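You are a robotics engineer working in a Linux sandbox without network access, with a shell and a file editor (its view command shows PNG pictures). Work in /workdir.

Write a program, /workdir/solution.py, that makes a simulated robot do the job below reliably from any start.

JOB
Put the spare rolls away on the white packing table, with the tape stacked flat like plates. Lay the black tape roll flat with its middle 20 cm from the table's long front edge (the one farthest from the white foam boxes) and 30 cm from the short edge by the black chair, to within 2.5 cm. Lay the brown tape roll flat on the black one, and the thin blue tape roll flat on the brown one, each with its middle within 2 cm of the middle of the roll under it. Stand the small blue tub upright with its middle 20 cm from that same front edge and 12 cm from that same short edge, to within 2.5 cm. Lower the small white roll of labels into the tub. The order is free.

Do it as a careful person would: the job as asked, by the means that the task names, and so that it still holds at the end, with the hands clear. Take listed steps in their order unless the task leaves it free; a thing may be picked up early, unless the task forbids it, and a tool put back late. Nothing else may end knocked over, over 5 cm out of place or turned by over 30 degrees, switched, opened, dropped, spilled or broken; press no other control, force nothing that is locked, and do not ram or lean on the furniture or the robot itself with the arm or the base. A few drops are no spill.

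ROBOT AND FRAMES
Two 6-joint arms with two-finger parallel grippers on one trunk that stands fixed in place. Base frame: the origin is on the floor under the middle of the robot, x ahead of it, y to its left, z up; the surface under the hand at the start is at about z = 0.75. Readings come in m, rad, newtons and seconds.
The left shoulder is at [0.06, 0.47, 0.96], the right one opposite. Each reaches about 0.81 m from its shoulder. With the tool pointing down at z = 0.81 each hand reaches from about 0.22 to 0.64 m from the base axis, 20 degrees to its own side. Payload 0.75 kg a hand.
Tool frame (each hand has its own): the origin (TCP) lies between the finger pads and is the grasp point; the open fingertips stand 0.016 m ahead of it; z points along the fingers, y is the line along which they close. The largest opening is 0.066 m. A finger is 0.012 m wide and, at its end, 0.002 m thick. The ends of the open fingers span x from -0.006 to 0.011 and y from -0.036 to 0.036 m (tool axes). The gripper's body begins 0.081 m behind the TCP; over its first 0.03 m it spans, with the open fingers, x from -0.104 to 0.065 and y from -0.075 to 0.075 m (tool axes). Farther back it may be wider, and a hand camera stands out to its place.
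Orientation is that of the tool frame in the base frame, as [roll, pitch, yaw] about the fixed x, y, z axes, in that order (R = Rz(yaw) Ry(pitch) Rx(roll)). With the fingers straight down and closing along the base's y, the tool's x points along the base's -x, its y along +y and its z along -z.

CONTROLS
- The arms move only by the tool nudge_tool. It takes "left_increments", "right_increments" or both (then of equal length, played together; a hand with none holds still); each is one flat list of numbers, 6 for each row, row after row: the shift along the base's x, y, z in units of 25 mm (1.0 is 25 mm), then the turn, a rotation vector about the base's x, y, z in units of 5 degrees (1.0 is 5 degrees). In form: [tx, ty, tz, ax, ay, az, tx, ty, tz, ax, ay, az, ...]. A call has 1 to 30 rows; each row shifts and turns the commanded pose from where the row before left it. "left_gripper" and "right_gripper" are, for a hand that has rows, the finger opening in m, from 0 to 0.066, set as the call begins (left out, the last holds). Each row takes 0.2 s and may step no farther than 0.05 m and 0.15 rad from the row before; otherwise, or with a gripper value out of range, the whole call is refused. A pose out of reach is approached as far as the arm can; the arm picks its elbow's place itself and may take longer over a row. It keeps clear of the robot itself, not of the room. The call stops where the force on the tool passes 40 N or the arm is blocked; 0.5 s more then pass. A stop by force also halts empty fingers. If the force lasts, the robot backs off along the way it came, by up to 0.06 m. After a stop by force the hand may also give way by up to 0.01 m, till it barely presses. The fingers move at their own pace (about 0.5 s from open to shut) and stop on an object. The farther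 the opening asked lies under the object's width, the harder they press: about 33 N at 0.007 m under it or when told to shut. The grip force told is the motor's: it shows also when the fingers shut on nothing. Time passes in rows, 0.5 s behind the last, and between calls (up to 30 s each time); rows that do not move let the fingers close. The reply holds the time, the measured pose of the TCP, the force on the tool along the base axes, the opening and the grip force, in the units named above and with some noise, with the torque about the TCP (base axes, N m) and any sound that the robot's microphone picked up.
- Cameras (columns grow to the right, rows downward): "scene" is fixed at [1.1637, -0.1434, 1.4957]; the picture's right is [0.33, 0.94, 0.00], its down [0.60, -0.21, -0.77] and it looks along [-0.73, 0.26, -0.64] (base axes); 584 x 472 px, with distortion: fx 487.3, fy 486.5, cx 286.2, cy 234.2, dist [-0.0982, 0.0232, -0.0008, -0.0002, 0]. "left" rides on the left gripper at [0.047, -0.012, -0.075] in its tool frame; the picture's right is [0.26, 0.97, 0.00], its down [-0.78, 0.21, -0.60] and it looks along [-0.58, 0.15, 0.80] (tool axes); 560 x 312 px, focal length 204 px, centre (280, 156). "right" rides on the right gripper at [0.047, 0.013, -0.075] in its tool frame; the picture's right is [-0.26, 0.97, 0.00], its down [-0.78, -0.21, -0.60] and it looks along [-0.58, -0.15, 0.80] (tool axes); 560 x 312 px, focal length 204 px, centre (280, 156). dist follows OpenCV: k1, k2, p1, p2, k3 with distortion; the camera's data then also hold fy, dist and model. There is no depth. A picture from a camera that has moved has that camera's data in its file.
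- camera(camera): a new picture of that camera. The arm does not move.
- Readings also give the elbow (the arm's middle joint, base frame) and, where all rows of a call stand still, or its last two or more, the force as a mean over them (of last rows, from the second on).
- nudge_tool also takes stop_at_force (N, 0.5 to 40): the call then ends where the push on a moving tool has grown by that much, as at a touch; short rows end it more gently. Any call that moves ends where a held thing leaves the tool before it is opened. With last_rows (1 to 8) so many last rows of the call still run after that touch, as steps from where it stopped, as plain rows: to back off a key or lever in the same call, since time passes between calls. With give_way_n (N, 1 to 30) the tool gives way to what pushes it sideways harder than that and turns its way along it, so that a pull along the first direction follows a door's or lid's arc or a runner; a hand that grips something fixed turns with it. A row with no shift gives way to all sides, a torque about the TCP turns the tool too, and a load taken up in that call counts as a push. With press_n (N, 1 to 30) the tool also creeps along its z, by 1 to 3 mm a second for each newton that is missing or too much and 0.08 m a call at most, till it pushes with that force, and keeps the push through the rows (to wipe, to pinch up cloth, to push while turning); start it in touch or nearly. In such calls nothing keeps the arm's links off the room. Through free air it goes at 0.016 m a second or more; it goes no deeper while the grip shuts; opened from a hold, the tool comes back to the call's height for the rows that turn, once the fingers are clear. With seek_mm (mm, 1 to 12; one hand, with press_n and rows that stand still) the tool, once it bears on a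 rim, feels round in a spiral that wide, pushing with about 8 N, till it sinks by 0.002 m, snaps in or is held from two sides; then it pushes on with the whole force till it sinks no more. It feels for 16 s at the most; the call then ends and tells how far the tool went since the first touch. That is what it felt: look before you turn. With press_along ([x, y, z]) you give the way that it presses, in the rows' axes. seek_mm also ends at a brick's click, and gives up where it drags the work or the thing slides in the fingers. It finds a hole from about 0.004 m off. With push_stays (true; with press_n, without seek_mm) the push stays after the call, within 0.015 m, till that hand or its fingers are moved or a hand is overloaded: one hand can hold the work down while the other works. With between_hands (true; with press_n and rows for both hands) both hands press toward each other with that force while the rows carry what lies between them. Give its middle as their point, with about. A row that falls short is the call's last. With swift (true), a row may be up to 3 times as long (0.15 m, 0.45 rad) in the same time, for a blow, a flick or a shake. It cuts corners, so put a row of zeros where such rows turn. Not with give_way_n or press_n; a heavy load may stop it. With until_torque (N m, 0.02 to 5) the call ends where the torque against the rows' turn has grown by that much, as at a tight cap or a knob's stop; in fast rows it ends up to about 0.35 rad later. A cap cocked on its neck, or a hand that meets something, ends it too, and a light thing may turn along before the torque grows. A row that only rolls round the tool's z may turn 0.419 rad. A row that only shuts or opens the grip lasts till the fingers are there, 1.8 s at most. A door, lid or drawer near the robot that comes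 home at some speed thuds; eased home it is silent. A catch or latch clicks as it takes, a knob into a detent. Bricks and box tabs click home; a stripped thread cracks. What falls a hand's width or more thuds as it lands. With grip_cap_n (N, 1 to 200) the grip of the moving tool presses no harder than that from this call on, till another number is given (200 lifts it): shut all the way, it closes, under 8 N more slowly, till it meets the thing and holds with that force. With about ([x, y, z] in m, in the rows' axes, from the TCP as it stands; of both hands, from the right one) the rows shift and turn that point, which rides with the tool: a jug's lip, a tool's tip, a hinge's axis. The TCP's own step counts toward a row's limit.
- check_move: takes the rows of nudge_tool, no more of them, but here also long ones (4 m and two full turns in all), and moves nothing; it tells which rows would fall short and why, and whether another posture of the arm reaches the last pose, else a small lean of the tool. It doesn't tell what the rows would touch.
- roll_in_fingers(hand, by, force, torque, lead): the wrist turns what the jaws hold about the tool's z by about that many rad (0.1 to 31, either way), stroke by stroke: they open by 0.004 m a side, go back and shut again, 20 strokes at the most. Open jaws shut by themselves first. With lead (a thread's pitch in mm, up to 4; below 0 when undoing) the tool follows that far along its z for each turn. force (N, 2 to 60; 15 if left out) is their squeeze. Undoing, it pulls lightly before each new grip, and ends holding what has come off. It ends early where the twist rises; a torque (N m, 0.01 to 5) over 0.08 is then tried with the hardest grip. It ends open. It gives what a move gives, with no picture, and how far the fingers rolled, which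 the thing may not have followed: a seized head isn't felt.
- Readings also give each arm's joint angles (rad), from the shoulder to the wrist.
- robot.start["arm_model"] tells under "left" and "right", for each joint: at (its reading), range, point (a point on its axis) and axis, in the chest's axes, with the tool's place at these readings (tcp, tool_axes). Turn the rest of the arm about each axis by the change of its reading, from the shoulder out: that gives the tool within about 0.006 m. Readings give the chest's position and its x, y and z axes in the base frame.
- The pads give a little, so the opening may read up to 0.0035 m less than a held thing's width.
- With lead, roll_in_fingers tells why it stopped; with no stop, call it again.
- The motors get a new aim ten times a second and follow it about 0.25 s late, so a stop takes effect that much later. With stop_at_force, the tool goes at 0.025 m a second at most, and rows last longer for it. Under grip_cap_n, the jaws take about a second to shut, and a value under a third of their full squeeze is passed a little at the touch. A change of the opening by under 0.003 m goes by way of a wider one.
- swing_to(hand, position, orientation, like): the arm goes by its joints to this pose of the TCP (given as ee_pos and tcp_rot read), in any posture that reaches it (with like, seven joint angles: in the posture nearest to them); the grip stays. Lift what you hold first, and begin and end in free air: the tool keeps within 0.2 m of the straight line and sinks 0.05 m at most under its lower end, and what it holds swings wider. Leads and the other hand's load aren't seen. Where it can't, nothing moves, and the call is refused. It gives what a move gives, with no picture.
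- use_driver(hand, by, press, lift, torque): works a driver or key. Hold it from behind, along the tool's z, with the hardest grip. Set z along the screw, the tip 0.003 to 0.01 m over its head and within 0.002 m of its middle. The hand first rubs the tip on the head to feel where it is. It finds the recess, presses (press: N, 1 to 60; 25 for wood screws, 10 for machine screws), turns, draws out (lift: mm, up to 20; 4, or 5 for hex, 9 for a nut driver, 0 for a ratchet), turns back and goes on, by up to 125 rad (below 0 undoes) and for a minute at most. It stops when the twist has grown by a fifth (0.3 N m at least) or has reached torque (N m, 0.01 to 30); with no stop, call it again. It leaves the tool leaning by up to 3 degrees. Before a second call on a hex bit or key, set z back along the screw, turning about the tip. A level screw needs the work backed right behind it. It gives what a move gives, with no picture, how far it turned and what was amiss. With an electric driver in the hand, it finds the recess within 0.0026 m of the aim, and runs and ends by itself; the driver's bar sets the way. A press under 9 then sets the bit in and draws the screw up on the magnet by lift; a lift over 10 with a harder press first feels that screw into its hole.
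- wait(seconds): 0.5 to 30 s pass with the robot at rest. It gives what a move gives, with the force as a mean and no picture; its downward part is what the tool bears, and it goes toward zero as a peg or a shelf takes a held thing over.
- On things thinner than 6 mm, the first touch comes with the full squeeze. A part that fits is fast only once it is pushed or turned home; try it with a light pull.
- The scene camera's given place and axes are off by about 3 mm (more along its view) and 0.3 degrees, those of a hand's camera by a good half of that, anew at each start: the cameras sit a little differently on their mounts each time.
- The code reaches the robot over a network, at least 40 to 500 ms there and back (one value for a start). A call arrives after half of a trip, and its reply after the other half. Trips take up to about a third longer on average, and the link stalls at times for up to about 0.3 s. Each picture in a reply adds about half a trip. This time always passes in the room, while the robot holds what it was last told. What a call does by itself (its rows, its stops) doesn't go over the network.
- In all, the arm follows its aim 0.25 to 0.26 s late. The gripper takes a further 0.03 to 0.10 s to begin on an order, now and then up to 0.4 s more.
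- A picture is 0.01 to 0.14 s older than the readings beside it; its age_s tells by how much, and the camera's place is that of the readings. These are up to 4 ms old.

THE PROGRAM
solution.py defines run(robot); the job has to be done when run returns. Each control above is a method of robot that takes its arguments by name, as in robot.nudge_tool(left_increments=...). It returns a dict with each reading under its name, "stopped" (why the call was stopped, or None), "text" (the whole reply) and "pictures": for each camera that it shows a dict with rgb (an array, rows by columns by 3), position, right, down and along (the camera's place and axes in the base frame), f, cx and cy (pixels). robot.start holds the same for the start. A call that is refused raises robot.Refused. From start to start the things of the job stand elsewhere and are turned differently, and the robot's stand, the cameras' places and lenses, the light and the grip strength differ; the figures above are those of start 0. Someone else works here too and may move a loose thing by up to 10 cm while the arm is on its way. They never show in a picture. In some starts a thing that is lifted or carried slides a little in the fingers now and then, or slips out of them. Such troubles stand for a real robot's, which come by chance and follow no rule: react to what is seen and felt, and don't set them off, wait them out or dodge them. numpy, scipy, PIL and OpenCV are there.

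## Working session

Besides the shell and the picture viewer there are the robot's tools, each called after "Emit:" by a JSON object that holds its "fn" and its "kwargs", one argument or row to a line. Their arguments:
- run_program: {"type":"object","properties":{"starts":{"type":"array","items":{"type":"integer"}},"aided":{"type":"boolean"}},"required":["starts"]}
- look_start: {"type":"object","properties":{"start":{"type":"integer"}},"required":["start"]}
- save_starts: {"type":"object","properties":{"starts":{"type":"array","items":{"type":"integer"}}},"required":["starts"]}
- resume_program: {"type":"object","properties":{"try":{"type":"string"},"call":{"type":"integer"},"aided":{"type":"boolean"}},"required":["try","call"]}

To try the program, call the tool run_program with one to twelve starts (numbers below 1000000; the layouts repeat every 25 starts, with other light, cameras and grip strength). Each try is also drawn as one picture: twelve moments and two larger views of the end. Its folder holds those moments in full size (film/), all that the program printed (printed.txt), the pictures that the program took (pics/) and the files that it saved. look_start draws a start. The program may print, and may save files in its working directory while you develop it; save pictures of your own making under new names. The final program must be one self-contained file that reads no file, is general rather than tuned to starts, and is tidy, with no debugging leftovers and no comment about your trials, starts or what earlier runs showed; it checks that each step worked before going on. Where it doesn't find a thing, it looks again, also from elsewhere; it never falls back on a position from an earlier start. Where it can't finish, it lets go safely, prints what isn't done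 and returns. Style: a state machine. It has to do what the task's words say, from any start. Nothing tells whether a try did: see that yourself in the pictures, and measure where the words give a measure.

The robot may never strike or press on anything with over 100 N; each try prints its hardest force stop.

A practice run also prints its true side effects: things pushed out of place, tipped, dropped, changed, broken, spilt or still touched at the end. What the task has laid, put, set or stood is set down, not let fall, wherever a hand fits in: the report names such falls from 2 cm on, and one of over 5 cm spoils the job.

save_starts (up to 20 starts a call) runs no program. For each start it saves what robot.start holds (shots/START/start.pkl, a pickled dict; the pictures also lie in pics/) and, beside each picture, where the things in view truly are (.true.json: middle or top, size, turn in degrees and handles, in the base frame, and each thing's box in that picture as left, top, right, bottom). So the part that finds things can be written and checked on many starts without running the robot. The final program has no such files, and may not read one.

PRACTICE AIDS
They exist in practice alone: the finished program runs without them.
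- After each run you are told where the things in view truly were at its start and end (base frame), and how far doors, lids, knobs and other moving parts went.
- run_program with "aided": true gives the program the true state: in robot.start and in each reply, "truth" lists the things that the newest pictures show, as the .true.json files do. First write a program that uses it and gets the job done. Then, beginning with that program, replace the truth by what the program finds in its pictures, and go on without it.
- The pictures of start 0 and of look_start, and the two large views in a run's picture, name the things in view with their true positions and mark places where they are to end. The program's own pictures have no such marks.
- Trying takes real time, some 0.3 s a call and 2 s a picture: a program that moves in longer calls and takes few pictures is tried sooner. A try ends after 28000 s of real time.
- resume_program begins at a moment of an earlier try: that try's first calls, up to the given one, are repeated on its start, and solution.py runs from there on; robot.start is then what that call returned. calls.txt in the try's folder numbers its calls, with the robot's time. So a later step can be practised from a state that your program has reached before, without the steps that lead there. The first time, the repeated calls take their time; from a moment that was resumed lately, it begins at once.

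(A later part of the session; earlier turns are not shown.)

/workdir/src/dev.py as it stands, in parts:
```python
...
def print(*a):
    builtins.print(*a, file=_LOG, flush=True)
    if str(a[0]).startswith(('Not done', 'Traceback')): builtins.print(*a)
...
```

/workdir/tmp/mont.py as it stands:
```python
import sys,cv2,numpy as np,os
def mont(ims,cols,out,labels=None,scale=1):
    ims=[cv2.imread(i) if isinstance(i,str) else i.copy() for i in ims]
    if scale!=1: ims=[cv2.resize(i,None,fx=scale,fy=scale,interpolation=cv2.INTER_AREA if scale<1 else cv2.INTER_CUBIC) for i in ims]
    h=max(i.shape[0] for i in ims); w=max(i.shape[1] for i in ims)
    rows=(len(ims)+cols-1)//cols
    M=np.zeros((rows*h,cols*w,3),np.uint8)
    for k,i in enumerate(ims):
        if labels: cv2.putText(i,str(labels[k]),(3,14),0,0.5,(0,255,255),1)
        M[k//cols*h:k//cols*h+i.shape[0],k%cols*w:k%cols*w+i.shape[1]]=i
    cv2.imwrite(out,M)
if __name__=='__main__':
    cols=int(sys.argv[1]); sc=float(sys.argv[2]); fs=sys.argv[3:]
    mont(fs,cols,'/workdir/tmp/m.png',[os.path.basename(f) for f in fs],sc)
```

View /workdir/tmp/extra029b.png

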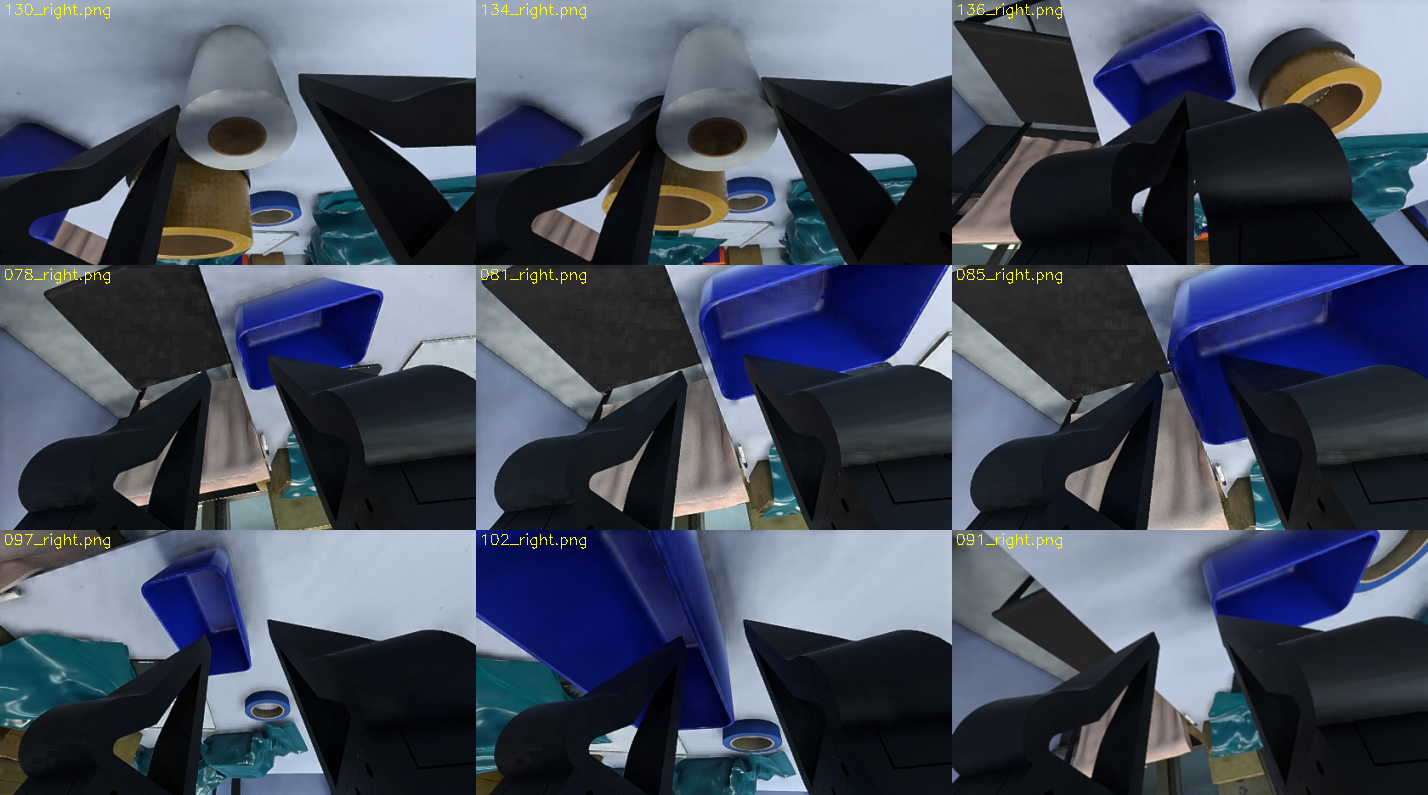

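Emit:
{"fn": "run_program", "kwargs": {
  "starts": [412,413,414,415,416,417,418,419,420,421,422,423]
}}

```text
start 412: the program ran to its end; ended at 218 s after 159 calls; force stops 0; side effects: none; picture: runs/030_start412/film.png
truly, at the start (base frame, m): duct tape middle [0.318, 0.274, 0.774], turned -93.0 degrees; front packing table strip top [0.315, 0.447, 0.75], turned -90.0 degrees; packing tape roll middle [0.301, 0.0, 0.774], turned -90.0 degrees; masking tape middle [0.615, 0.235, 0.762], turned 122.0 degrees; blue tub middle [0.571, 0.073, 0.794], turned -90.0 degrees; label roll middle [0.264, 0.151, 0.787], turned 175.0 degrees; blue tray top [0.571, 0.073, 0.754], turned -90.0 degrees; front teal parcel middle [0.657, 0.499, 0.784]; marker pen middle [0.331, 0.6, 0.759], turned -90.0 degrees
truly, at the end (base frame, m): duct tape middle [0.39, 0.14, 0.774], turned -104.0 degrees; front packing table strip top [0.315, 0.447, 0.75], turned -90.0 degrees; packing tape roll middle [0.392, 0.138, 0.822], turned -92.0 degrees; masking tape middle [0.392, 0.136, 0.858], turned 91.0 degrees; blue tub middle [0.388, -0.041, 0.794], turned -139.0 degrees; label roll middle [0.39, -0.042, 0.791], turned 124.0 degrees; kitchen scale tare button middle [0.155, -0.914, 0.839], slid to -0.0 (shut 0.0, open 0.002); crossed-out label middle [-0.009, -0.92, 0.821], turned -90.0 degrees; shipping label middle [-0.063, -0.92, 0.821], turned -90.0 degrees; label backing sheet middle [-0.09, -0.92, 0.82], turned -90.0 degrees; marker pen middle [0.331, 0.6, 0.759], turned -90.0 degrees; kitchen scale middle [0.21, -1.0, 0.829], turned 180.0 degrees; left grey cupboard door middle [0.073, -0.827, 0.65], turned to 0.0 degrees (shut 0.0, open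 108.0); shipping label middle [-0.171, -0.92, 0.821], turned -90.0 degrees
truly, parts that move: left grey cupboard door turns from 0 (shut) to 108 (open) degrees: 0 at the start, 0 to 0 on the way, 0 at the end; kitchen scale tare button slides from 0 (shut) to 2 (open) mm: -0 at the start, -0 to -0 on the way, -0 at the end

start 413: the program ran to its end; ended at 239 s after 156 calls; force stops 0; side effects: none; picture: runs/030_start413/film.png
truly, at the start (base frame, m): duct tape middle [0.269, 0.309, 0.774], turned -174.0 degrees; front packing table strip top [0.315, 0.447, 0.75], turned -90.0 degrees; packing tape roll middle [0.251, -0.02, 0.774], turned 160.0 degrees; masking tape middle [0.522, 0.229, 0.762], turned 15.0 degrees; blue tub middle [0.55, 0.059, 0.794], turned -90.0 degrees; label roll middle [0.265, 0.132, 0.787], turned -140.0 degrees; blue tray top [0.55, 0.059, 0.754], turned -90.0 degrees; marker pen middle [0.311, 0.6, 0.759], turned -90.0 degrees; front teal parcel middle [0.657, 0.499, 0.784]
truly, at the end (base frame, m): duct tape middle [0.383, 0.136, 0.774], turned 167.0 degrees; front packing table strip top [0.315, 0.447, 0.75], turned -90.0 degrees; packing tape roll middle [0.384, 0.132, 0.822], turned 180.0 degrees; masking tape middle [0.388, 0.13, 0.858], turned 5.0 degrees; blue tub middle [0.387, -0.044, 0.794], turned -140.0 degrees; label roll middle [0.39, -0.046, 0.791], turned -89.0 degrees; kitchen scale tare button middle [0.155, -0.914, 0.839], slid to -0.0 (shut 0.0, open 0.002); crossed-out label middle [-0.009, -0.92, 0.821], turned -90.0 degrees; shipping label middle [-0.063, -0.92, 0.821], turned -90.0 degrees; marker pen middle [0.311, 0.6, 0.759], turned -90.0 degrees; label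 backing sheet middle [-0.09, -0.92, 0.82], turned -90.0 degrees; kitchen scale middle [0.21, -1.0, 0.829], turned 180.0 degrees; left grey cupboard door middle [0.073, -0.827, 0.65], turned to 0.0 degrees (shut 0.0, open 108.0); shipping label middle [-0.171, -0.92, 0.821], turned -90.0 degrees
truly, parts that move: left grey cupboard door turns from 0 (shut) to 108 (open) degrees: 0 at the start, 0 to 0 on the way, 0 at the end; kitchen scale tare button slides from 0 (shut) to 2 (open) mm: -0 at the start, -0 to -0 on the way, -0 at the end

start 414: the program ran to its end; ended at 291 s after 151 calls; force stops 0; side effects: none; picture: runs/030_start414/film.png
truly, at the start (base frame, m): duct tape middle [0.283, 0.24, 0.774], turned -3.0 degrees; front packing table strip top [0.315, 0.397, 0.75], turned -90.0 degrees; packing tape roll middle [0.32, -0.053, 0.774], turned -180.0 degrees; masking tape middle [0.555, 0.171, 0.762], turned -64.0 degrees; blue tub middle [0.573, -0.004, 0.794], turned -90.0 degrees; label roll middle [0.28, 0.1, 0.787], turned -90.0 degrees; blue tray top [0.573, -0.004, 0.754], turned -90.0 degrees
truly, at the end (base frame, m): duct tape middle [0.381, 0.091, 0.774], turned -7.0 degrees; front packing table strip top [0.315, 0.397, 0.75], turned -90.0 degrees; packing tape roll middle [0.382, 0.089, 0.822], turned 177.0 degrees; masking tape middle [0.383, 0.086, 0.858], turned -92.0 degrees; blue tub middle [0.39, -0.085, 0.794], turned -69.0 degrees; label roll middle [0.392, -0.081, 0.791], turned -99.0 degrees; kitchen scale tare button middle [0.155, -0.964, 0.839], slid to -0.0 (shut 0.0, open 0.002); crossed-out label middle [-0.009, -0.97, 0.821], turned -90.0 degrees; shipping label middle [-0.063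, -0.97, 0.821], turned -90.0 degrees; marker pen middle [0.33, 0.55, 0.759], turned -90.0 degrees; label backing sheet middle [-0.09, -0.97, 0.82], turned -90.0 degrees; shipping label middle [-0.117, -0.97, 0.821], turned -90.0 degrees; left grey cupboard door middle [0.073, -0.877, 0.65], turned to 0.0 degrees (shut 0.0, open 108.0); kitchen scale middle [0.21, -1.05, 0.829], turned 180.0 degrees
truly, parts that move: left grey cupboard door turns from 0 (shut) to 108 (open) degrees: 0 at the start, 0 to 0 on the way, 0 at the end; kitchen scale tare button slides from 0 (shut) to 2 (open) mm: -0 at the start, -0 to -0 on the way, -0 at the end

start 415: the program ran to its end; ended at 307 s after 169 calls; force stops 0; side effects: none; picture: runs/030_start415/film.png
truly, at the start (base frame, m): duct tape middle [0.309, 0.232, 0.774], turned -178.0 degrees; front packing table strip top [0.315, 0.347, 0.75], turned -90.0 degrees; packing tape roll middle [0.269, -0.104, 0.774], turned 76.0 degrees; masking tape middle [0.539, 0.144, 0.762], turned 141.0 degrees; blue tub middle [0.525, -0.18, 0.794], turned -90.0 degrees; label roll middle [0.279, 0.079, 0.787], turned 101.0 degrees; blue tray top [0.525, -0.18, 0.754], turned -90.0 degrees
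truly, at the end (base frame, m): duct tape middle [0.384, 0.036, 0.774], turned 170.0 degrees; front packing table strip top [0.315, 0.347, 0.75], turned -90.0 degrees; packing tape roll middle [0.386, 0.032, 0.822], turned 85.0 degrees; masking tape middle [0.387, 0.034, 0.858], turned 126.0 degrees; blue tub middle [0.384, -0.139, 0.794], turned -49.0 degrees; label roll middle [0.384, -0.137, 0.791], turned 79.0 degrees; kitchen scale tare button middle [0.155, -1.014, 0.839], slid to -0.0 (shut 0.0, open 0.002); crossed-out label middle [-0.009, -1.02, 0.821], turned -90.0 degrees; marker pen middle [0.332, 0.5, 0.759], turned -90.0 degrees; shipping label middle [-0.063, -1.02, 0.821], turned -90.0 degrees; label backing sheet middle [-0.09, -1.02, 0.82], turned -90.0 degrees; shipping label middle [-0.117, -1.02, 0.821], turned -90.0 degrees; left grey cupboard door middle [0.073, -0.927, 0.65], turned to 0.0 degrees (shut 0.0, open 108.0)
truly, parts that move: left grey cupboard door turns from 0 (shut) to 108 (open) degrees: 0 at the start, 0 to 0 on the way, 0 at the end; kitchen scale tare button slides from 0 (shut) to 2 (open) mm: -0 at the start, -0 to -0 on the way, -0 at the end

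start 416: the program ran to its end; ended at 242 s after 160 calls; force stops 0; side effects: none; picture: runs/030_start416/film.png
truly, at the start (base frame, m): duct tape middle [0.315, 0.119, 0.774], turned -178.0 degrees; front packing table strip top [0.315, 0.297, 0.75], turned -90.0 degrees; packing tape roll middle [0.276, -0.167, 0.774], turned 37.0 degrees; masking tape middle [0.54, 0.075, 0.762], turned 42.0 degrees; blue tub middle [0.641, -0.187, 0.794], turned -90.0 degrees; label roll middle [0.265, -0.013, 0.787], turned 167.0 degrees
truly, at the end (base frame, m): duct tape middle [0.387, -0.011, 0.774], turned 176.0 degrees; front packing table strip top [0.315, 0.297, 0.75], turned -90.0 degrees; packing tape roll middle [0.385, -0.009, 0.822], turned 28.0 degrees; masking tape middle [0.388, -0.008, 0.858], turned 34.0 degrees; blue tub middle [0.389, -0.187, 0.794], turned -41.0 degrees; label roll middle [0.388, -0.185, 0.791], turned 168.0 degrees; kitchen scale tare button middle [0.155, -1.064, 0.839], slid to -0.0 (shut 0.0, open 0.002); marker pen middle [0.33, 0.45, 0.759], turned -90.0 degrees
truly, parts that move: kitchen scale tare button slides from 0 (shut) to 2 (open) mm: -0 at the start, -0 to -0 on the way, -0 at the end

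start 417: the program ran to its end; ended at 258 s after 166 calls; force stops 0; side effects: none; picture: runs/030_start417/film.png
truly, at the start (base frame, m): duct tape middle [0.382, 0.184, 0.774], turned 91.0 degrees; front packing table strip top [0.365, 0.347, 0.75], turned -90.0 degrees; packing tape roll middle [0.36, -0.112, 0.774], turned -23.0 degrees; masking tape middle [0.587, 0.12, 0.762], turned -80.0 degrees; blue tub middle [0.669, -0.156, 0.794], turned -90.0 degrees; label roll middle [0.33, 0.05, 0.787], turned -90.0 degrees; blue tray top [0.669, -0.156, 0.754], turned -90.0 degrees
truly, at the end (base frame, m): duct tape middle [0.431, 0.035, 0.774], turned 60.0 degrees; front packing table strip top [0.365, 0.347, 0.75], turned -90.0 degrees; packing tape roll middle [0.435, 0.035, 0.822], turned 0.0 degrees; masking tape middle [0.434, 0.032, 0.858], turned -118.0 degrees; blue tub middle [0.432, -0.143, 0.794], turned -20.0 degrees; label roll middle [0.433, -0.139, 0.791], turned -50.0 degrees; crossed-out label middle [0.041, -1.02, 0.821], turned -90.0 degrees; kitchen scale tare button middle [0.205, -1.014, 0.839], slid to -0.0 (shut 0.0, open 0.002); shipping label middle [-0.013, -1.02, 0.821], turned -90.0 degrees; label backing sheet middle [-0.04, -1.02, 0.82], turned -90.0 degrees; shipping label middle [-0.067, -1.02, 0.821], turned -90.0 degrees; shipping label middle [-0.121, -1.02, 0.821], turned -90.0 degrees; marker pen middle [0.38, 0.5, 0.759], turned -90.0 degrees; left grey cupboard door middle [0.123, -0.927, 0.65], turned to 0.0 degrees (shut 0.0, open 108.0)
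truly, parts that move: left grey cupboard door turns from 0 (shut) to 108 (open) degrees: 0 at the start, 0 to 0 on the way, 0 at the end; kitchen scale tare button slides from 0 (shut) to 2 (open) mm: -0 at the start, -0 to -0 on the way, -0 at the end

start 418: the program ran to its end; ended at 238 s after 153 calls; force stops 0; side effects: none; picture: runs/030_start418/film.png
truly, at the start (base frame, m): duct tape middle [0.34, 0.184, 0.774], turned -90.0 degrees; front packing table strip top [0.365, 0.347, 0.75], turned -90.0 degrees; packing tape roll middle [0.34, -0.097, 0.774], turned -109.0 degrees; masking tape middle [0.65, 0.128, 0.762], turned 65.0 degrees; blue tub middle [0.58, -0.144, 0.794], turned -90.0 degrees; label roll middle [0.324, 0.052, 0.787], turned 13.0 degrees; blue tray top [0.58, -0.144, 0.754], turned -90.0 degrees
truly, at the end (base frame, m): duct tape middle [0.436, 0.041, 0.774], turned -84.0 degrees; front packing table strip top [0.365, 0.347, 0.75], turned -90.0 degrees; packing tape roll middle [0.438, 0.037, 0.822], turned -70.0 degrees; masking tape middle [0.441, 0.037, 0.858], turned 43.0 degrees; blue tub middle [0.435, -0.136, 0.794], turned -50.0 degrees; label roll middle [0.437, -0.133, 0.791], turned 23.0 degrees; crossed-out label middle [0.041, -1.02, 0.821], turned -90.0 degrees; kitchen scale tare button middle [0.205, -1.014, 0.839], slid to -0.0 (shut 0.0, open 0.002); shipping label middle [-0.013, -1.02, 0.821], turned -90.0 degrees; label backing sheet middle [-0.04, -1.02, 0.82], turned -90.0 degrees; shipping label middle [-0.067, -1.02, 0.821], turned -90.0 degrees; marker pen middle [0.35, 0.484, 0.759], turned -90.0 degrees; shipping label middle [-0.121, -1.02, 0.821], turned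 -90.0 degrees; left grey cupboard door middle [0.123, -0.927, 0.65], turned to 0.0 degrees (shut 0.0, open 108.0)
truly, parts that move: left grey cupboard door turns from 0 (shut) to 108 (open) degrees: 0 at the start, 0 to 0 on the way, 0 at the end; kitchen scale tare button slides from 0 (shut) to 2 (open) mm: -0 at the start, -0 to -0 on the way, -0 at the end

start 419: the program ran to its end; ended at 234 s after 163 calls; force stops 0; side effects: none; picture: runs/030_start419/film.png
truly, at the start (base frame, m): duct tape middle [0.279, 0.118, 0.774], turned 85.0 degrees; front packing table strip top [0.315, 0.297, 0.75], turned -90.0 degrees; packing tape roll middle [0.283, -0.145, 0.774], turned 0.0 degrees; masking tape middle [0.543, 0.061, 0.762], turned -125.0 degrees; blue tub middle [0.618, -0.125, 0.794], turned -90.0 degrees; label roll middle [0.27, -0.02, 0.787], turned -82.0 degrees; blue tray top [0.618, -0.125, 0.754], turned -90.0 degrees
truly, at the end (base frame, m): duct tape middle [0.386, -0.013, 0.774], turned 82.0 degrees; front packing table strip top [0.315, 0.297, 0.75], turned -90.0 degrees; packing tape roll middle [0.387, -0.014, 0.822], turned 6.0 degrees; masking tape middle [0.39, -0.015, 0.858], turned -147.0 degrees; blue tub middle [0.378, -0.194, 0.794], turned -39.0 degrees; label roll middle [0.38, -0.194, 0.791], turned 178.0 degrees; blue tray top [0.378, -0.194, 0.754], turned -39.0 degrees; kitchen scale tare button middle [0.155, -1.064, 0.839], slid to -0.0 (shut 0.0, open 0.002); marker pen middle [0.328, 0.45, 0.759], turned -90.0 degrees; crossed-out label middle [-0.009, -1.07, 0.821], turned -90.0 degrees
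truly, parts that move: kitchen scale tare button slides from 0 (shut) to 2 (open) mm: -0 at the start, -0 to -0 on the way, -0 at the end

start 420: the program ran to its end; ended at 277 s after 166 calls; force stops 0; side effects: none; picture: runs/030_start420/film.png
truly, at the start (base frame, m): duct tape middle [0.267, 0.15, 0.774], turned -90.0 degrees; front packing table strip top [0.315, 0.297, 0.75], turned -90.0 degrees; packing tape roll middle [0.283, -0.139, 0.774], turned -5.0 degrees; masking tape middle [0.534, 0.085, 0.762], turned 10.0 degrees; blue tub middle [0.637, -0.084, 0.794], turned -90.0 degrees; label roll middle [0.272, -0.012, 0.787], turned 159.0 degrees; blue tray top [0.637, -0.084, 0.754], turned -90.0 degrees; marker pen middle [0.277, 0.45, 0.759], turned -90.0 degrees
truly, at the end (base frame, m): duct tape middle [0.388, -0.007, 0.774], turned -80.0 degrees; front packing table strip top [0.315, 0.297, 0.75], turned -90.0 degrees; packing tape roll middle [0.391, -0.007, 0.822], turned -35.0 degrees; masking tape middle [0.394, -0.008, 0.858], turned 3.0 degrees; blue tub middle [0.392, -0.189, 0.794], turned -110.0 degrees; label roll middle [0.392, -0.19, 0.791], turned 169.0 degrees; marker pen middle [0.277, 0.45, 0.759], turned -90.0 degrees; kitchen scale tare button middle [0.155, -1.064, 0.839], slid to -0.0 (shut 0.0, open 0.002); crossed-out label middle [-0.009, -1.07, 0.821], turned -90.0 degrees
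truly, parts that move: kitchen scale tare button slides from 0 (shut) to 2 (open) mm: -0 at the start, -0 to -0 on the way, -0 at the end

start 421: the program ran to its end; ended at 221 s after 149 calls; force stops 0; side effects: none; picture: runs/030_start421/film.png
truly, at the start (base frame, m): duct tape middle [0.291, 0.279, 0.774], turned 173.0 degrees; front packing table strip top [0.315, 0.397, 0.75], turned -90.0 degrees; packing tape roll middle [0.247, -0.053, 0.774], turned 160.0 degrees; masking tape middle [0.53, 0.19, 0.762], turned -90.0 degrees; blue tub middle [0.574, 0.034, 0.794], turned -90.0 degrees; label roll middle [0.262, 0.123, 0.787], turned 142.0 degrees; blue tray top [0.574, 0.034, 0.754], turned -90.0 degrees; marker pen middle [0.3, 0.56, 0.759], turned -90.0 degrees
truly, at the end (base frame, m): duct tape middle [0.388, 0.092, 0.774], turned 164.0 degrees; front packing table strip top [0.315, 0.397, 0.75], turned -90.0 degrees; packing tape roll middle [0.389, 0.088, 0.822], turned -179.0 degrees; masking tape middle [0.391, 0.087, 0.858], turned -120.0 degrees; blue tub middle [0.387, -0.09, 0.794], turned -80.0 degrees; label roll middle [0.389, -0.084, 0.791], turned 84.0 degrees; kitchen scale tare button middle [0.155, -0.964, 0.839], slid to -0.0 (shut 0.0, open 0.002); crossed-out label middle [-0.009, -0.97, 0.821], turned -90.0 degrees; marker pen middle [0.3, 0.56, 0.759], turned -90.0 degrees; shipping label middle [-0.063, -0.97, 0.821], turned -90.0 degrees; label backing sheet middle [-0.09, -0.97, 0.82], turned -90.0 degrees; shipping label middle [-0.117, -0.97, 0.821], turned -90.0 degrees; left grey cupboard door middle [0.073, -0.877, 0.65], turned to 0.0 degrees (shut 0.0, open 108.0); kitchen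 scale middle [0.21, -1.05, 0.829], turned 180.0 degrees
truly, parts that move: left grey cupboard door turns from 0 (shut) to 108 (open) degrees: 0 at the start, 0 to 0 on the way, 0 at the end; kitchen scale tare button slides from 0 (shut) to 2 (open) mm: -0 at the start, -0 to -0 on the way, -0 at the end

start 422: the program ran to its end; ended at 244 s after 145 calls; force stops 0; side effects: none; picture: runs/030_start422/film.png
truly, at the start (base frame, m): duct tape middle [0.325, 0.2, 0.774], turned -90.0 degrees; front packing table strip top [0.315, 0.347, 0.75], turned -90.0 degrees; packing tape roll middle [0.314, -0.119, 0.774], turned -175.0 degrees; masking tape middle [0.556, 0.122, 0.762], turned 77.0 degrees; blue tub middle [0.506, -0.132, 0.794], turned -90.0 degrees; label roll middle [0.276, 0.048, 0.787], turned 173.0 degrees
truly, at the end (base frame, m): duct tape middle [0.388, 0.037, 0.774], turned -103.0 degrees; front packing table strip top [0.315, 0.347, 0.75], turned -90.0 degrees; packing tape roll middle [0.389, 0.037, 0.822], turned -166.0 degrees; masking tape middle [0.39, 0.033, 0.858], turned 55.0 degrees; blue tub middle [0.39, -0.137, 0.794], turned -50.0 degrees; label roll middle [0.393, -0.136, 0.791], turned -176.0 degrees; kitchen scale tare button middle [0.155, -1.014, 0.839], slid to -0.0 (shut 0.0, open 0.002); crossed-out label middle [-0.009, -1.02, 0.821], turned -90.0 degrees; marker pen middle [0.335, 0.5, 0.759], turned -90.0 degrees; shipping label middle [-0.063, -1.02, 0.821], turned -90.0 degrees; label backing sheet middle [-0.09, -1.02, 0.82], turned -90.0 degrees; shipping label middle [-0.117, -1.02, 0.821], turned -90.0 degrees; left grey cupboard door middle [0.073, -0.927, 0.65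], turned to 0.0 degrees (shut 0.0, open 108.0)
truly, parts that move: left grey cupboard door turns from 0 (shut) to 108 (open) degrees: 0 at the start, 0 to 0 on the way, 0 at the end; kitchen scale tare button slides from 0 (shut) to 2 (open) mm: -0 at the start, -0 to -0 on the way, -0 at the end

start 423: the program ran to its end; ended at 215 s after 145 calls; force stops 0; side effects: none; picture: runs/030_start423/film.png
truly, at the start (base frame, m): duct tape middle [0.318, 0.2, 0.774], turned -90.0 degrees; front packing table strip top [0.365, 0.347, 0.75], turned -90.0 degrees; packing tape roll middle [0.292, -0.078, 0.774], turned -15.0 degrees; masking tape middle [0.65, 0.145, 0.762], turned 11.0 degrees; blue tub middle [0.649, -0.166, 0.794], turned -90.0 degrees; label roll middle [0.321, 0.078, 0.787], turned 70.0 degrees; blue tray top [0.649, -0.166, 0.754], turned -90.0 degrees
truly, at the end (base frame, m): duct tape middle [0.434, 0.038, 0.774], turned -83.0 degrees; front packing table strip top [0.365, 0.347, 0.75], turned -90.0 degrees; packing tape roll middle [0.435, 0.036, 0.822], turned -8.0 degrees; masking tape middle [0.438, 0.031, 0.858], turned -9.0 degrees; blue tub middle [0.435, -0.142, 0.794], turned -50.0 degrees; label roll middle [0.435, -0.143, 0.791], turned 80.0 degrees; crossed-out label middle [0.041, -1.02, 0.821], turned -90.0 degrees; kitchen scale tare button middle [0.205, -1.014, 0.839], slid to -0.0 (shut 0.0, open 0.002); shipping label middle [-0.013, -1.02, 0.821], turned -90.0 degrees; marker pen middle [0.328, 0.5, 0.759], turned -90.0 degrees; label backing sheet middle [-0.04, -1.02, 0.82], turned -90.0 degrees; shipping label middle [-0.067, -1.02, 0.821], turned -90.0 degrees; shipping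 label middle [-0.121, -1.02, 0.821], turned -90.0 degrees; left grey cupboard door middle [0.123, -0.927, 0.65], turned to 0.0 degrees (shut 0.0, open 108.0)
truly, parts that move: left grey cupboard door turns from 0 (shut) to 108 (open) degrees: 0 at the start, 0 to 0 on the way, 0 at the end; kitchen scale tare button slides from 0 (shut) to 2 (open) mm: -0 at the start, -0 to -0 on the way, -0 at the end
```

```bash
cd /workdir; cat > tmp/m030.py <<'EOF'
import numpy as np
# start: strip, black, brown, blue, tub, labels (true end positions as reported)
D={412:((.315,.447),(.39,.14),(.392,.138),(.392,.136),(.388,-.041),(.39,-.042)),
413:((.315,.447),(.383,.136),(.384,.132),(.388,.13),(.387,-.044),(.39,-.046)),
414:((.315,.397),(.381,.091),(.382,.089),(.383,.086),(.39,-.085),(.392,-.081)),
415:((.315,.347),(.384,.036),(.386,.032),(.387,.034),(.384,-.139),(.384,-.137)),
416:((.315,.297),(.387,-.011),(.385,-.009),(.388,-.008),(.389,-.187),(.388,-.185)),
417:((.365,.347),(.431,.035),(.435,.035),(.434,.032),(.432,-.143),(.433,-.139)),
418:((.365,.347),(.436,.041),(.438,.037),(.441,.037),(.435,-.136),(.437,-.133)),
419:((.315,.297),(.386,-.013),(.387,-.014),(.39,-.015),(.378,-.194),(.38,-.194)),
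420:((.315,.297),(.388,-.007),(.391,-.007),(.394,-.008),(.392,-.189),(.392,-.19)),
421:((.315,.397),(.388,.092),(.389,.088),(.391,.087),(.387,-.09),(.389,-.084)),
422:((.315,.347),(.388,.037),(.389,.037),(.39,.033),(.39,-.137),(.393,-.136)),
423:((.365,.347),(.434,.038),(.435,.036),(.438,.031),(.435,-.142),(.435,-.143))}
for k,v in D.items():
    s,b,br,bl,t,l=map(np.array,v); n=lambda a:round(1000*np.linalg.norm(a),1)
    print(k,'black',n(b-s-[.065,-.307]),'tub',n(t-s-[.065,-.487]),'brown',n(br-b),'blue',n(bl-br),'labels',n(l-t))
EOF
python3 tmp/m030.py; for d in runs/030_*; do echo "== $d printed $(wc -c < $d/printed.txt)"; ls $d/pics | grep png | sed -e 's/.png//' -e 's/_scene/S/' -e 's/_left/l/' -e 's/_right/r/' | sed 's/^0*//' | tr '\n' ' '; echo; done
```

```text
412 black 10.0 tub 8.1 brown 2.8 blue 2.0 labels 2.2
413 black 5.0 tub 8.1 brown 4.1 blue 4.5 labels 3.6
414 black 1.4 tub 11.2 brown 2.2 blue 3.2 labels 4.5
415 black 5.7 tub 4.1 brown 4.5 blue 2.2 labels 2.0
416 black 7.1 tub 9.5 brown 2.8 blue 3.2 labels 2.2
417 black 5.1 tub 3.6 brown 4.0 blue 3.2 labels 4.1
418 black 6.1 tub 6.4 brown 4.5 blue 3.0 labels 3.6
419 black 6.7 tub 4.5 brown 1.4 blue 3.2 labels 2.0
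420 black 8.5 tub 12.0 brown 3.0 blue 3.2 labels 1.0
421 black 8.2 tub 7.0 brown 4.1 blue 2.2 labels 6.3
422 black 8.5 tub 10.4 brown 1.0 blue 4.1 labels 3.2
423 black 4.5 tub 5.4 brown 2.2 blue 5.8 labels 1.0
== runs/030_start412 printed 0
l r S 6S 12S 13l 15l 22S 27S 28l 31l 35l 38l 41l 42S 47S 54S 59S 60l 62l 65l 69l 71l 72S 77S 84S 89S 90l 92l 95l 99l 101l 102S 115S 120S 121l 123l 127l 131l 133l 134S 151S 155S 156l 158l 161l 164l 167l 168S 174S 180S 
== runs/030_start413 printed 0
l r S 6S 12S 13l 15l 19l 22l 25l 26S 31S 39S 44S 45l 47l 51l 54l 57l 58S 63S 70S 75S 76l 79l 83l 86l 89l 90S 103S 108S 109l 111l 117S 122S 123l 125l 128l 132l 134l 135S 150S 154S 155l 157l 160l 163l 166l 167S 172S 179S 
== runs/030_start414 printed 0
l r S 7S 13S 14l 17l 21l 25l 28l 29S 35S 43S 48S 49l 55l 60l 64l 66l 67S 73S 81S 86S 87l 90l 94l 97l 100l 101S 114S 120S 121r 123r 126r 130r 132r 133S 146S 150S 151l 154l 158l 162l 164l 165S 170S 177S 
== runs/030_start415 printed 0
l r S 7S 8S 9S 13l 21S 22l 25l 29l 33l 35l 37S 43S 51S 57S 58l 60l 64l 68l 70l 71S 78S 85S 90S 91r 93r 99r 102r 105r 106S 117S 123S 124r 126r 133S 138S 139r 141r 145r 149r 151r 152S 165S 169S 170l 173l 176l 179l 182l 183S 188S 195S 
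== runs/030_start416 printed 0
l r S 7S 13S 14l 16l 23S 28S 29l 32l 36l 39l 42l 43S 48S 56S 61S 62r 64r 68r 71r 74r 75S 80S 87S 92S 93r 96r 99r 103r 105r 106S 118S 123S 124r 127r 130r 134r 136r 137S 150S 154S 155l 158l 161l 164l 167l 168S 174S 182S 
== runs/030_start417 printed 0
l r S 7S 13S 14l 17l 24S 29S 30l 33l 40l 44l 47l 48S 53S 60S 66S 67r 70r 74r 77r 80r 81S 86S 94S 99S 100r 102r 105r 109r 111r 112S 123S 129S 130r 133r 137r 141r 143r 144S 157S 161S 162l 164l 168l 171l 174l 175S 181S 189S 
== runs/030_start418 printed 0
l r S 7S 13S 14l 17l 21l 24l 27l 28S 34S 42S 48S 49l 52l 56l 59l 62l 63S 70S 79S 84S 85r 88r 92r 95r 98r 99S 112S 118S 119r 121r 124r 128r 130r 131S 145S 150S 151l 156l 160l 164l 166l 167S 172S 180S 
== runs/030_start419 printed 0
l r S 7S 13S 14l 17l 21l 24l 27l 28S 33S 40S 45S 46r 48r 55S 60S 61r 66r 71r 74r 77r 78S 83S 90S 95S 96r 99r 102r 106r 108r 109S 121S 127S 128r 130r 133r 136r 139r 140S 153S 158S 159l 161l 164l 167l 170l 171S 177S 186S 
== runs/030_start420 printed 0
l r S 7S 13S 14l 16l 21l 25l 27l 28S 33S 41S 46S 47r 51r 58S 63S 64r 70r 73r 77r 80r 81S 87S 94S 99S 100r 105r 110r 113r 116r 117S 128S 134S 135r 137r 141r 145r 147r 148S 161S 165S 166l 168l 171l 174l 177l 178S 183S 190S 
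== runs/030_start421 printed 0
l r S 8S 14S 15l 18l 22l 25l 28l 29S 34S 41S 47S 48l 51l 55l 58l 61l 62S 67S 74S 79S 80l 82l 85l 89l 91l 92S 105S 111S 112r 114r 117r 121r 123r 124S 139S 143S 144l 148l 151l 154l 157l 158S 163S 169S 
== runs/030_start422 printed 0
l r S 7S 13S 14l 17l 21l 25l 27l 28S 34S 42S 47S 48r 50r 54r 57r 60r 61S 66S 74S 79S 80r 82r 86r 89r 92r 93S 105S 111S 112r 114r 117r 121r 123r 124S 138S 142S 143l 146l 149l 153l 155l 156S 162S 170S 
== runs/030_start423 printed 0
l r S 7S 13S 14l 16l 20l 23l 26l 27S 32S 39S 45S 46l 48l 51l 55l 58l 59S 64S 71S 76S 77r 79r 82r 86r 88r 89S 101S 107S 108r 110r 112r 115r 119r 121r 122S 136S 141S 142l 144l 147l 150l 153l 154S 159S 167S 
```

```bash
cd /workdir; p() { printf "runs/030_start%s/pics/%03d_scene.png " $1 $2; }; python3 tmp/mont.py 4 0.6 $(p 412 6; p 412 22; p 413 103; p 413 117; p 415 117; p 415 133; p 416 7; p 416 23; p 417 7; p 417 24; p 419 40; p 419 55; p 420 41; p 420 58); cp tmp/m.png tmp/extra030.png; python3 tmp/mont.py 4 0.6 $(for d in runs/030_*; do ls $d/pics/*_scene.png | tail -1; done); cp tmp/m.png tmp/ends030.png
```

```text
(no output)
```

View /workdir/tmp/extra030.png

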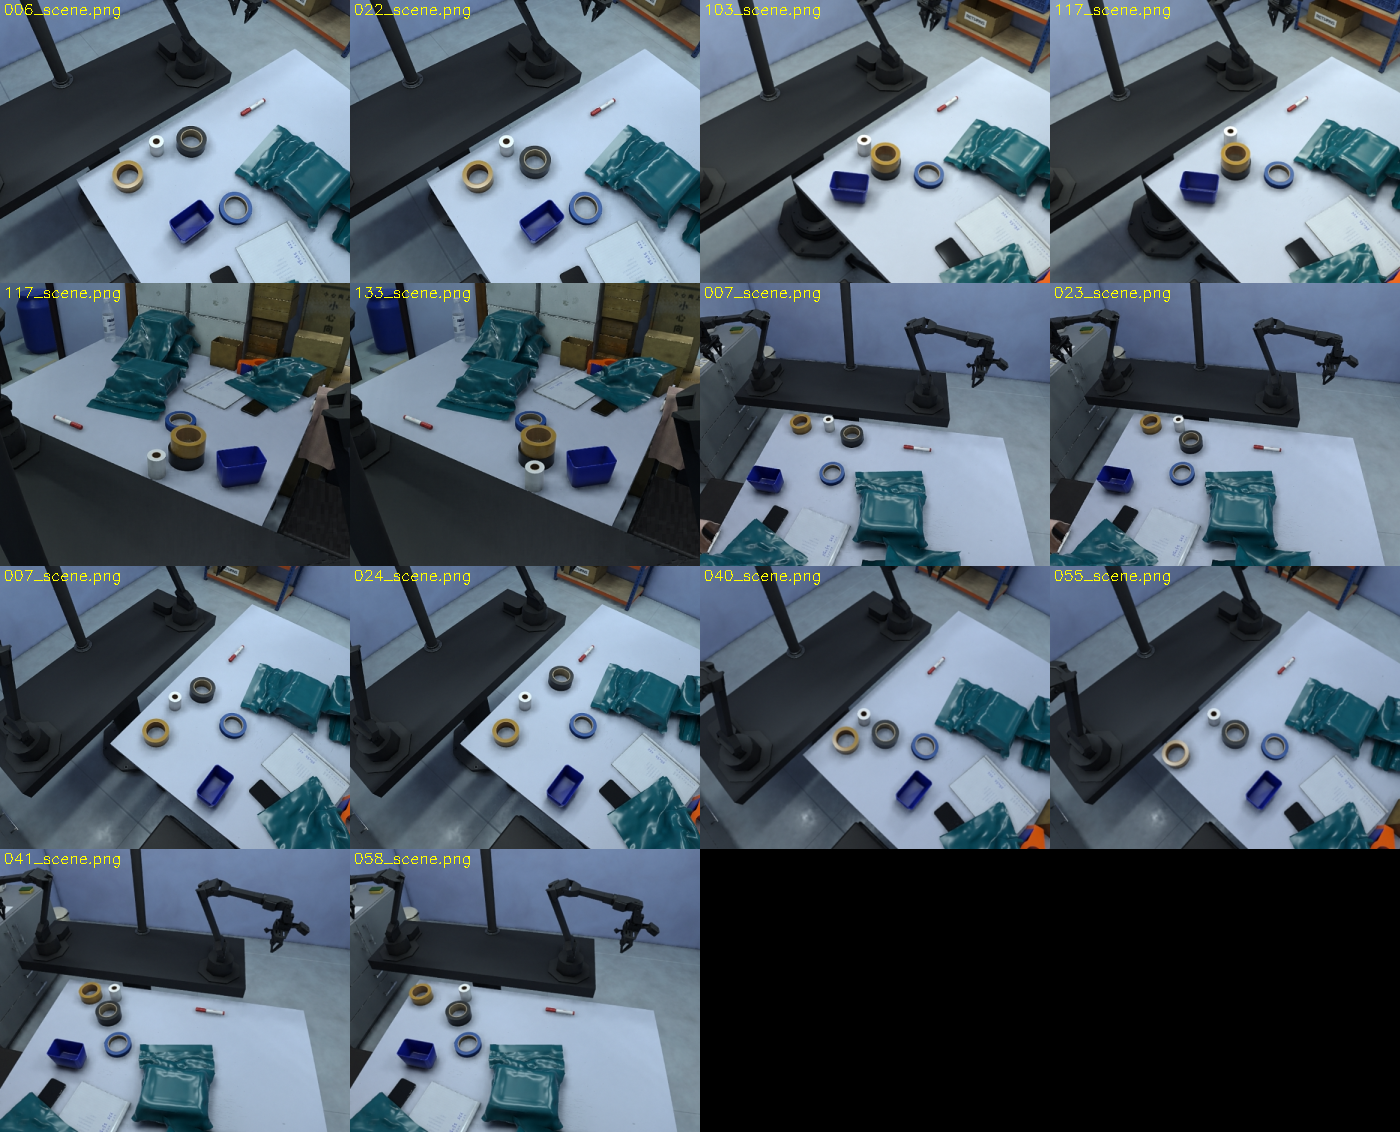

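View /workdir/tmp/ends030.png

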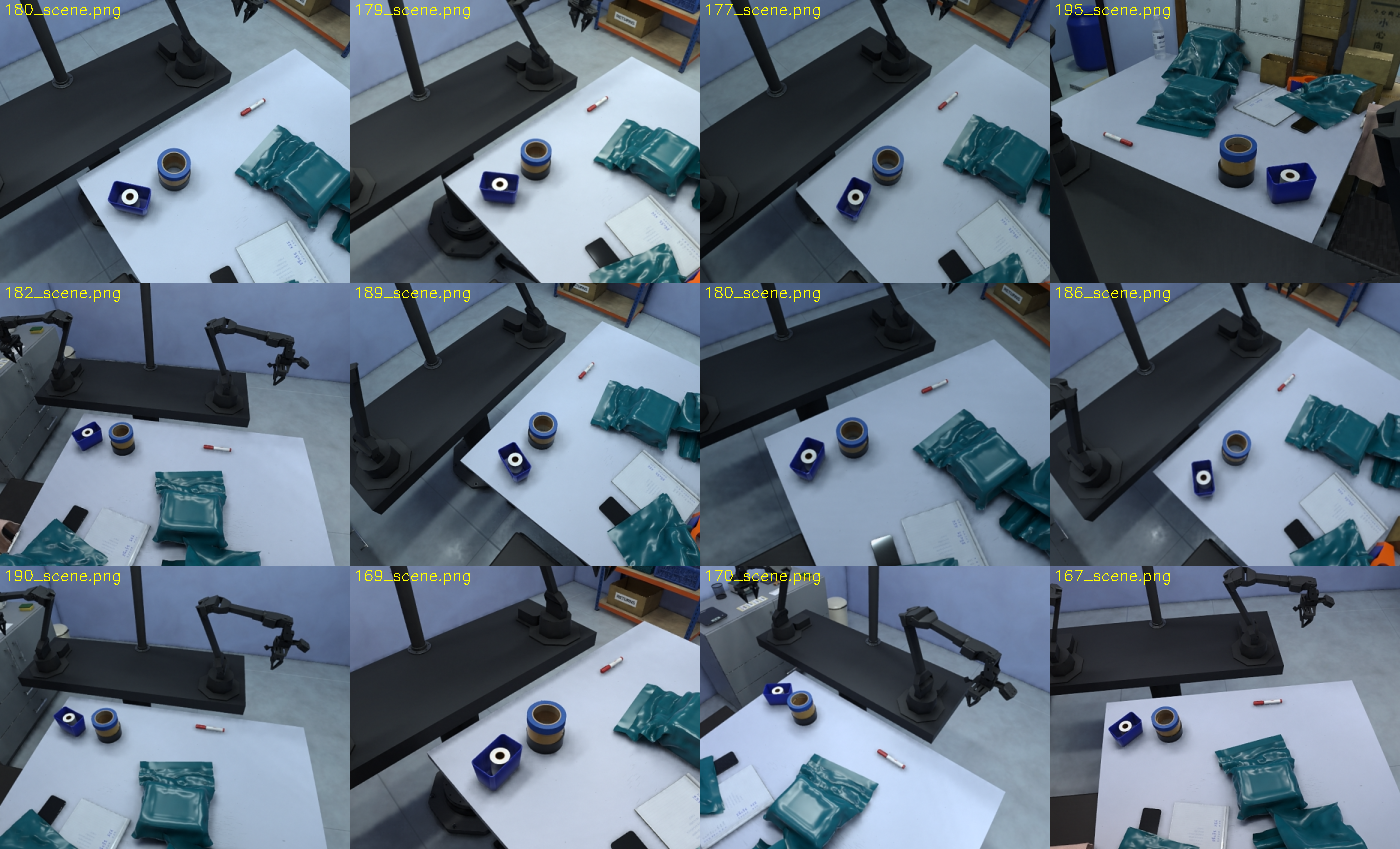

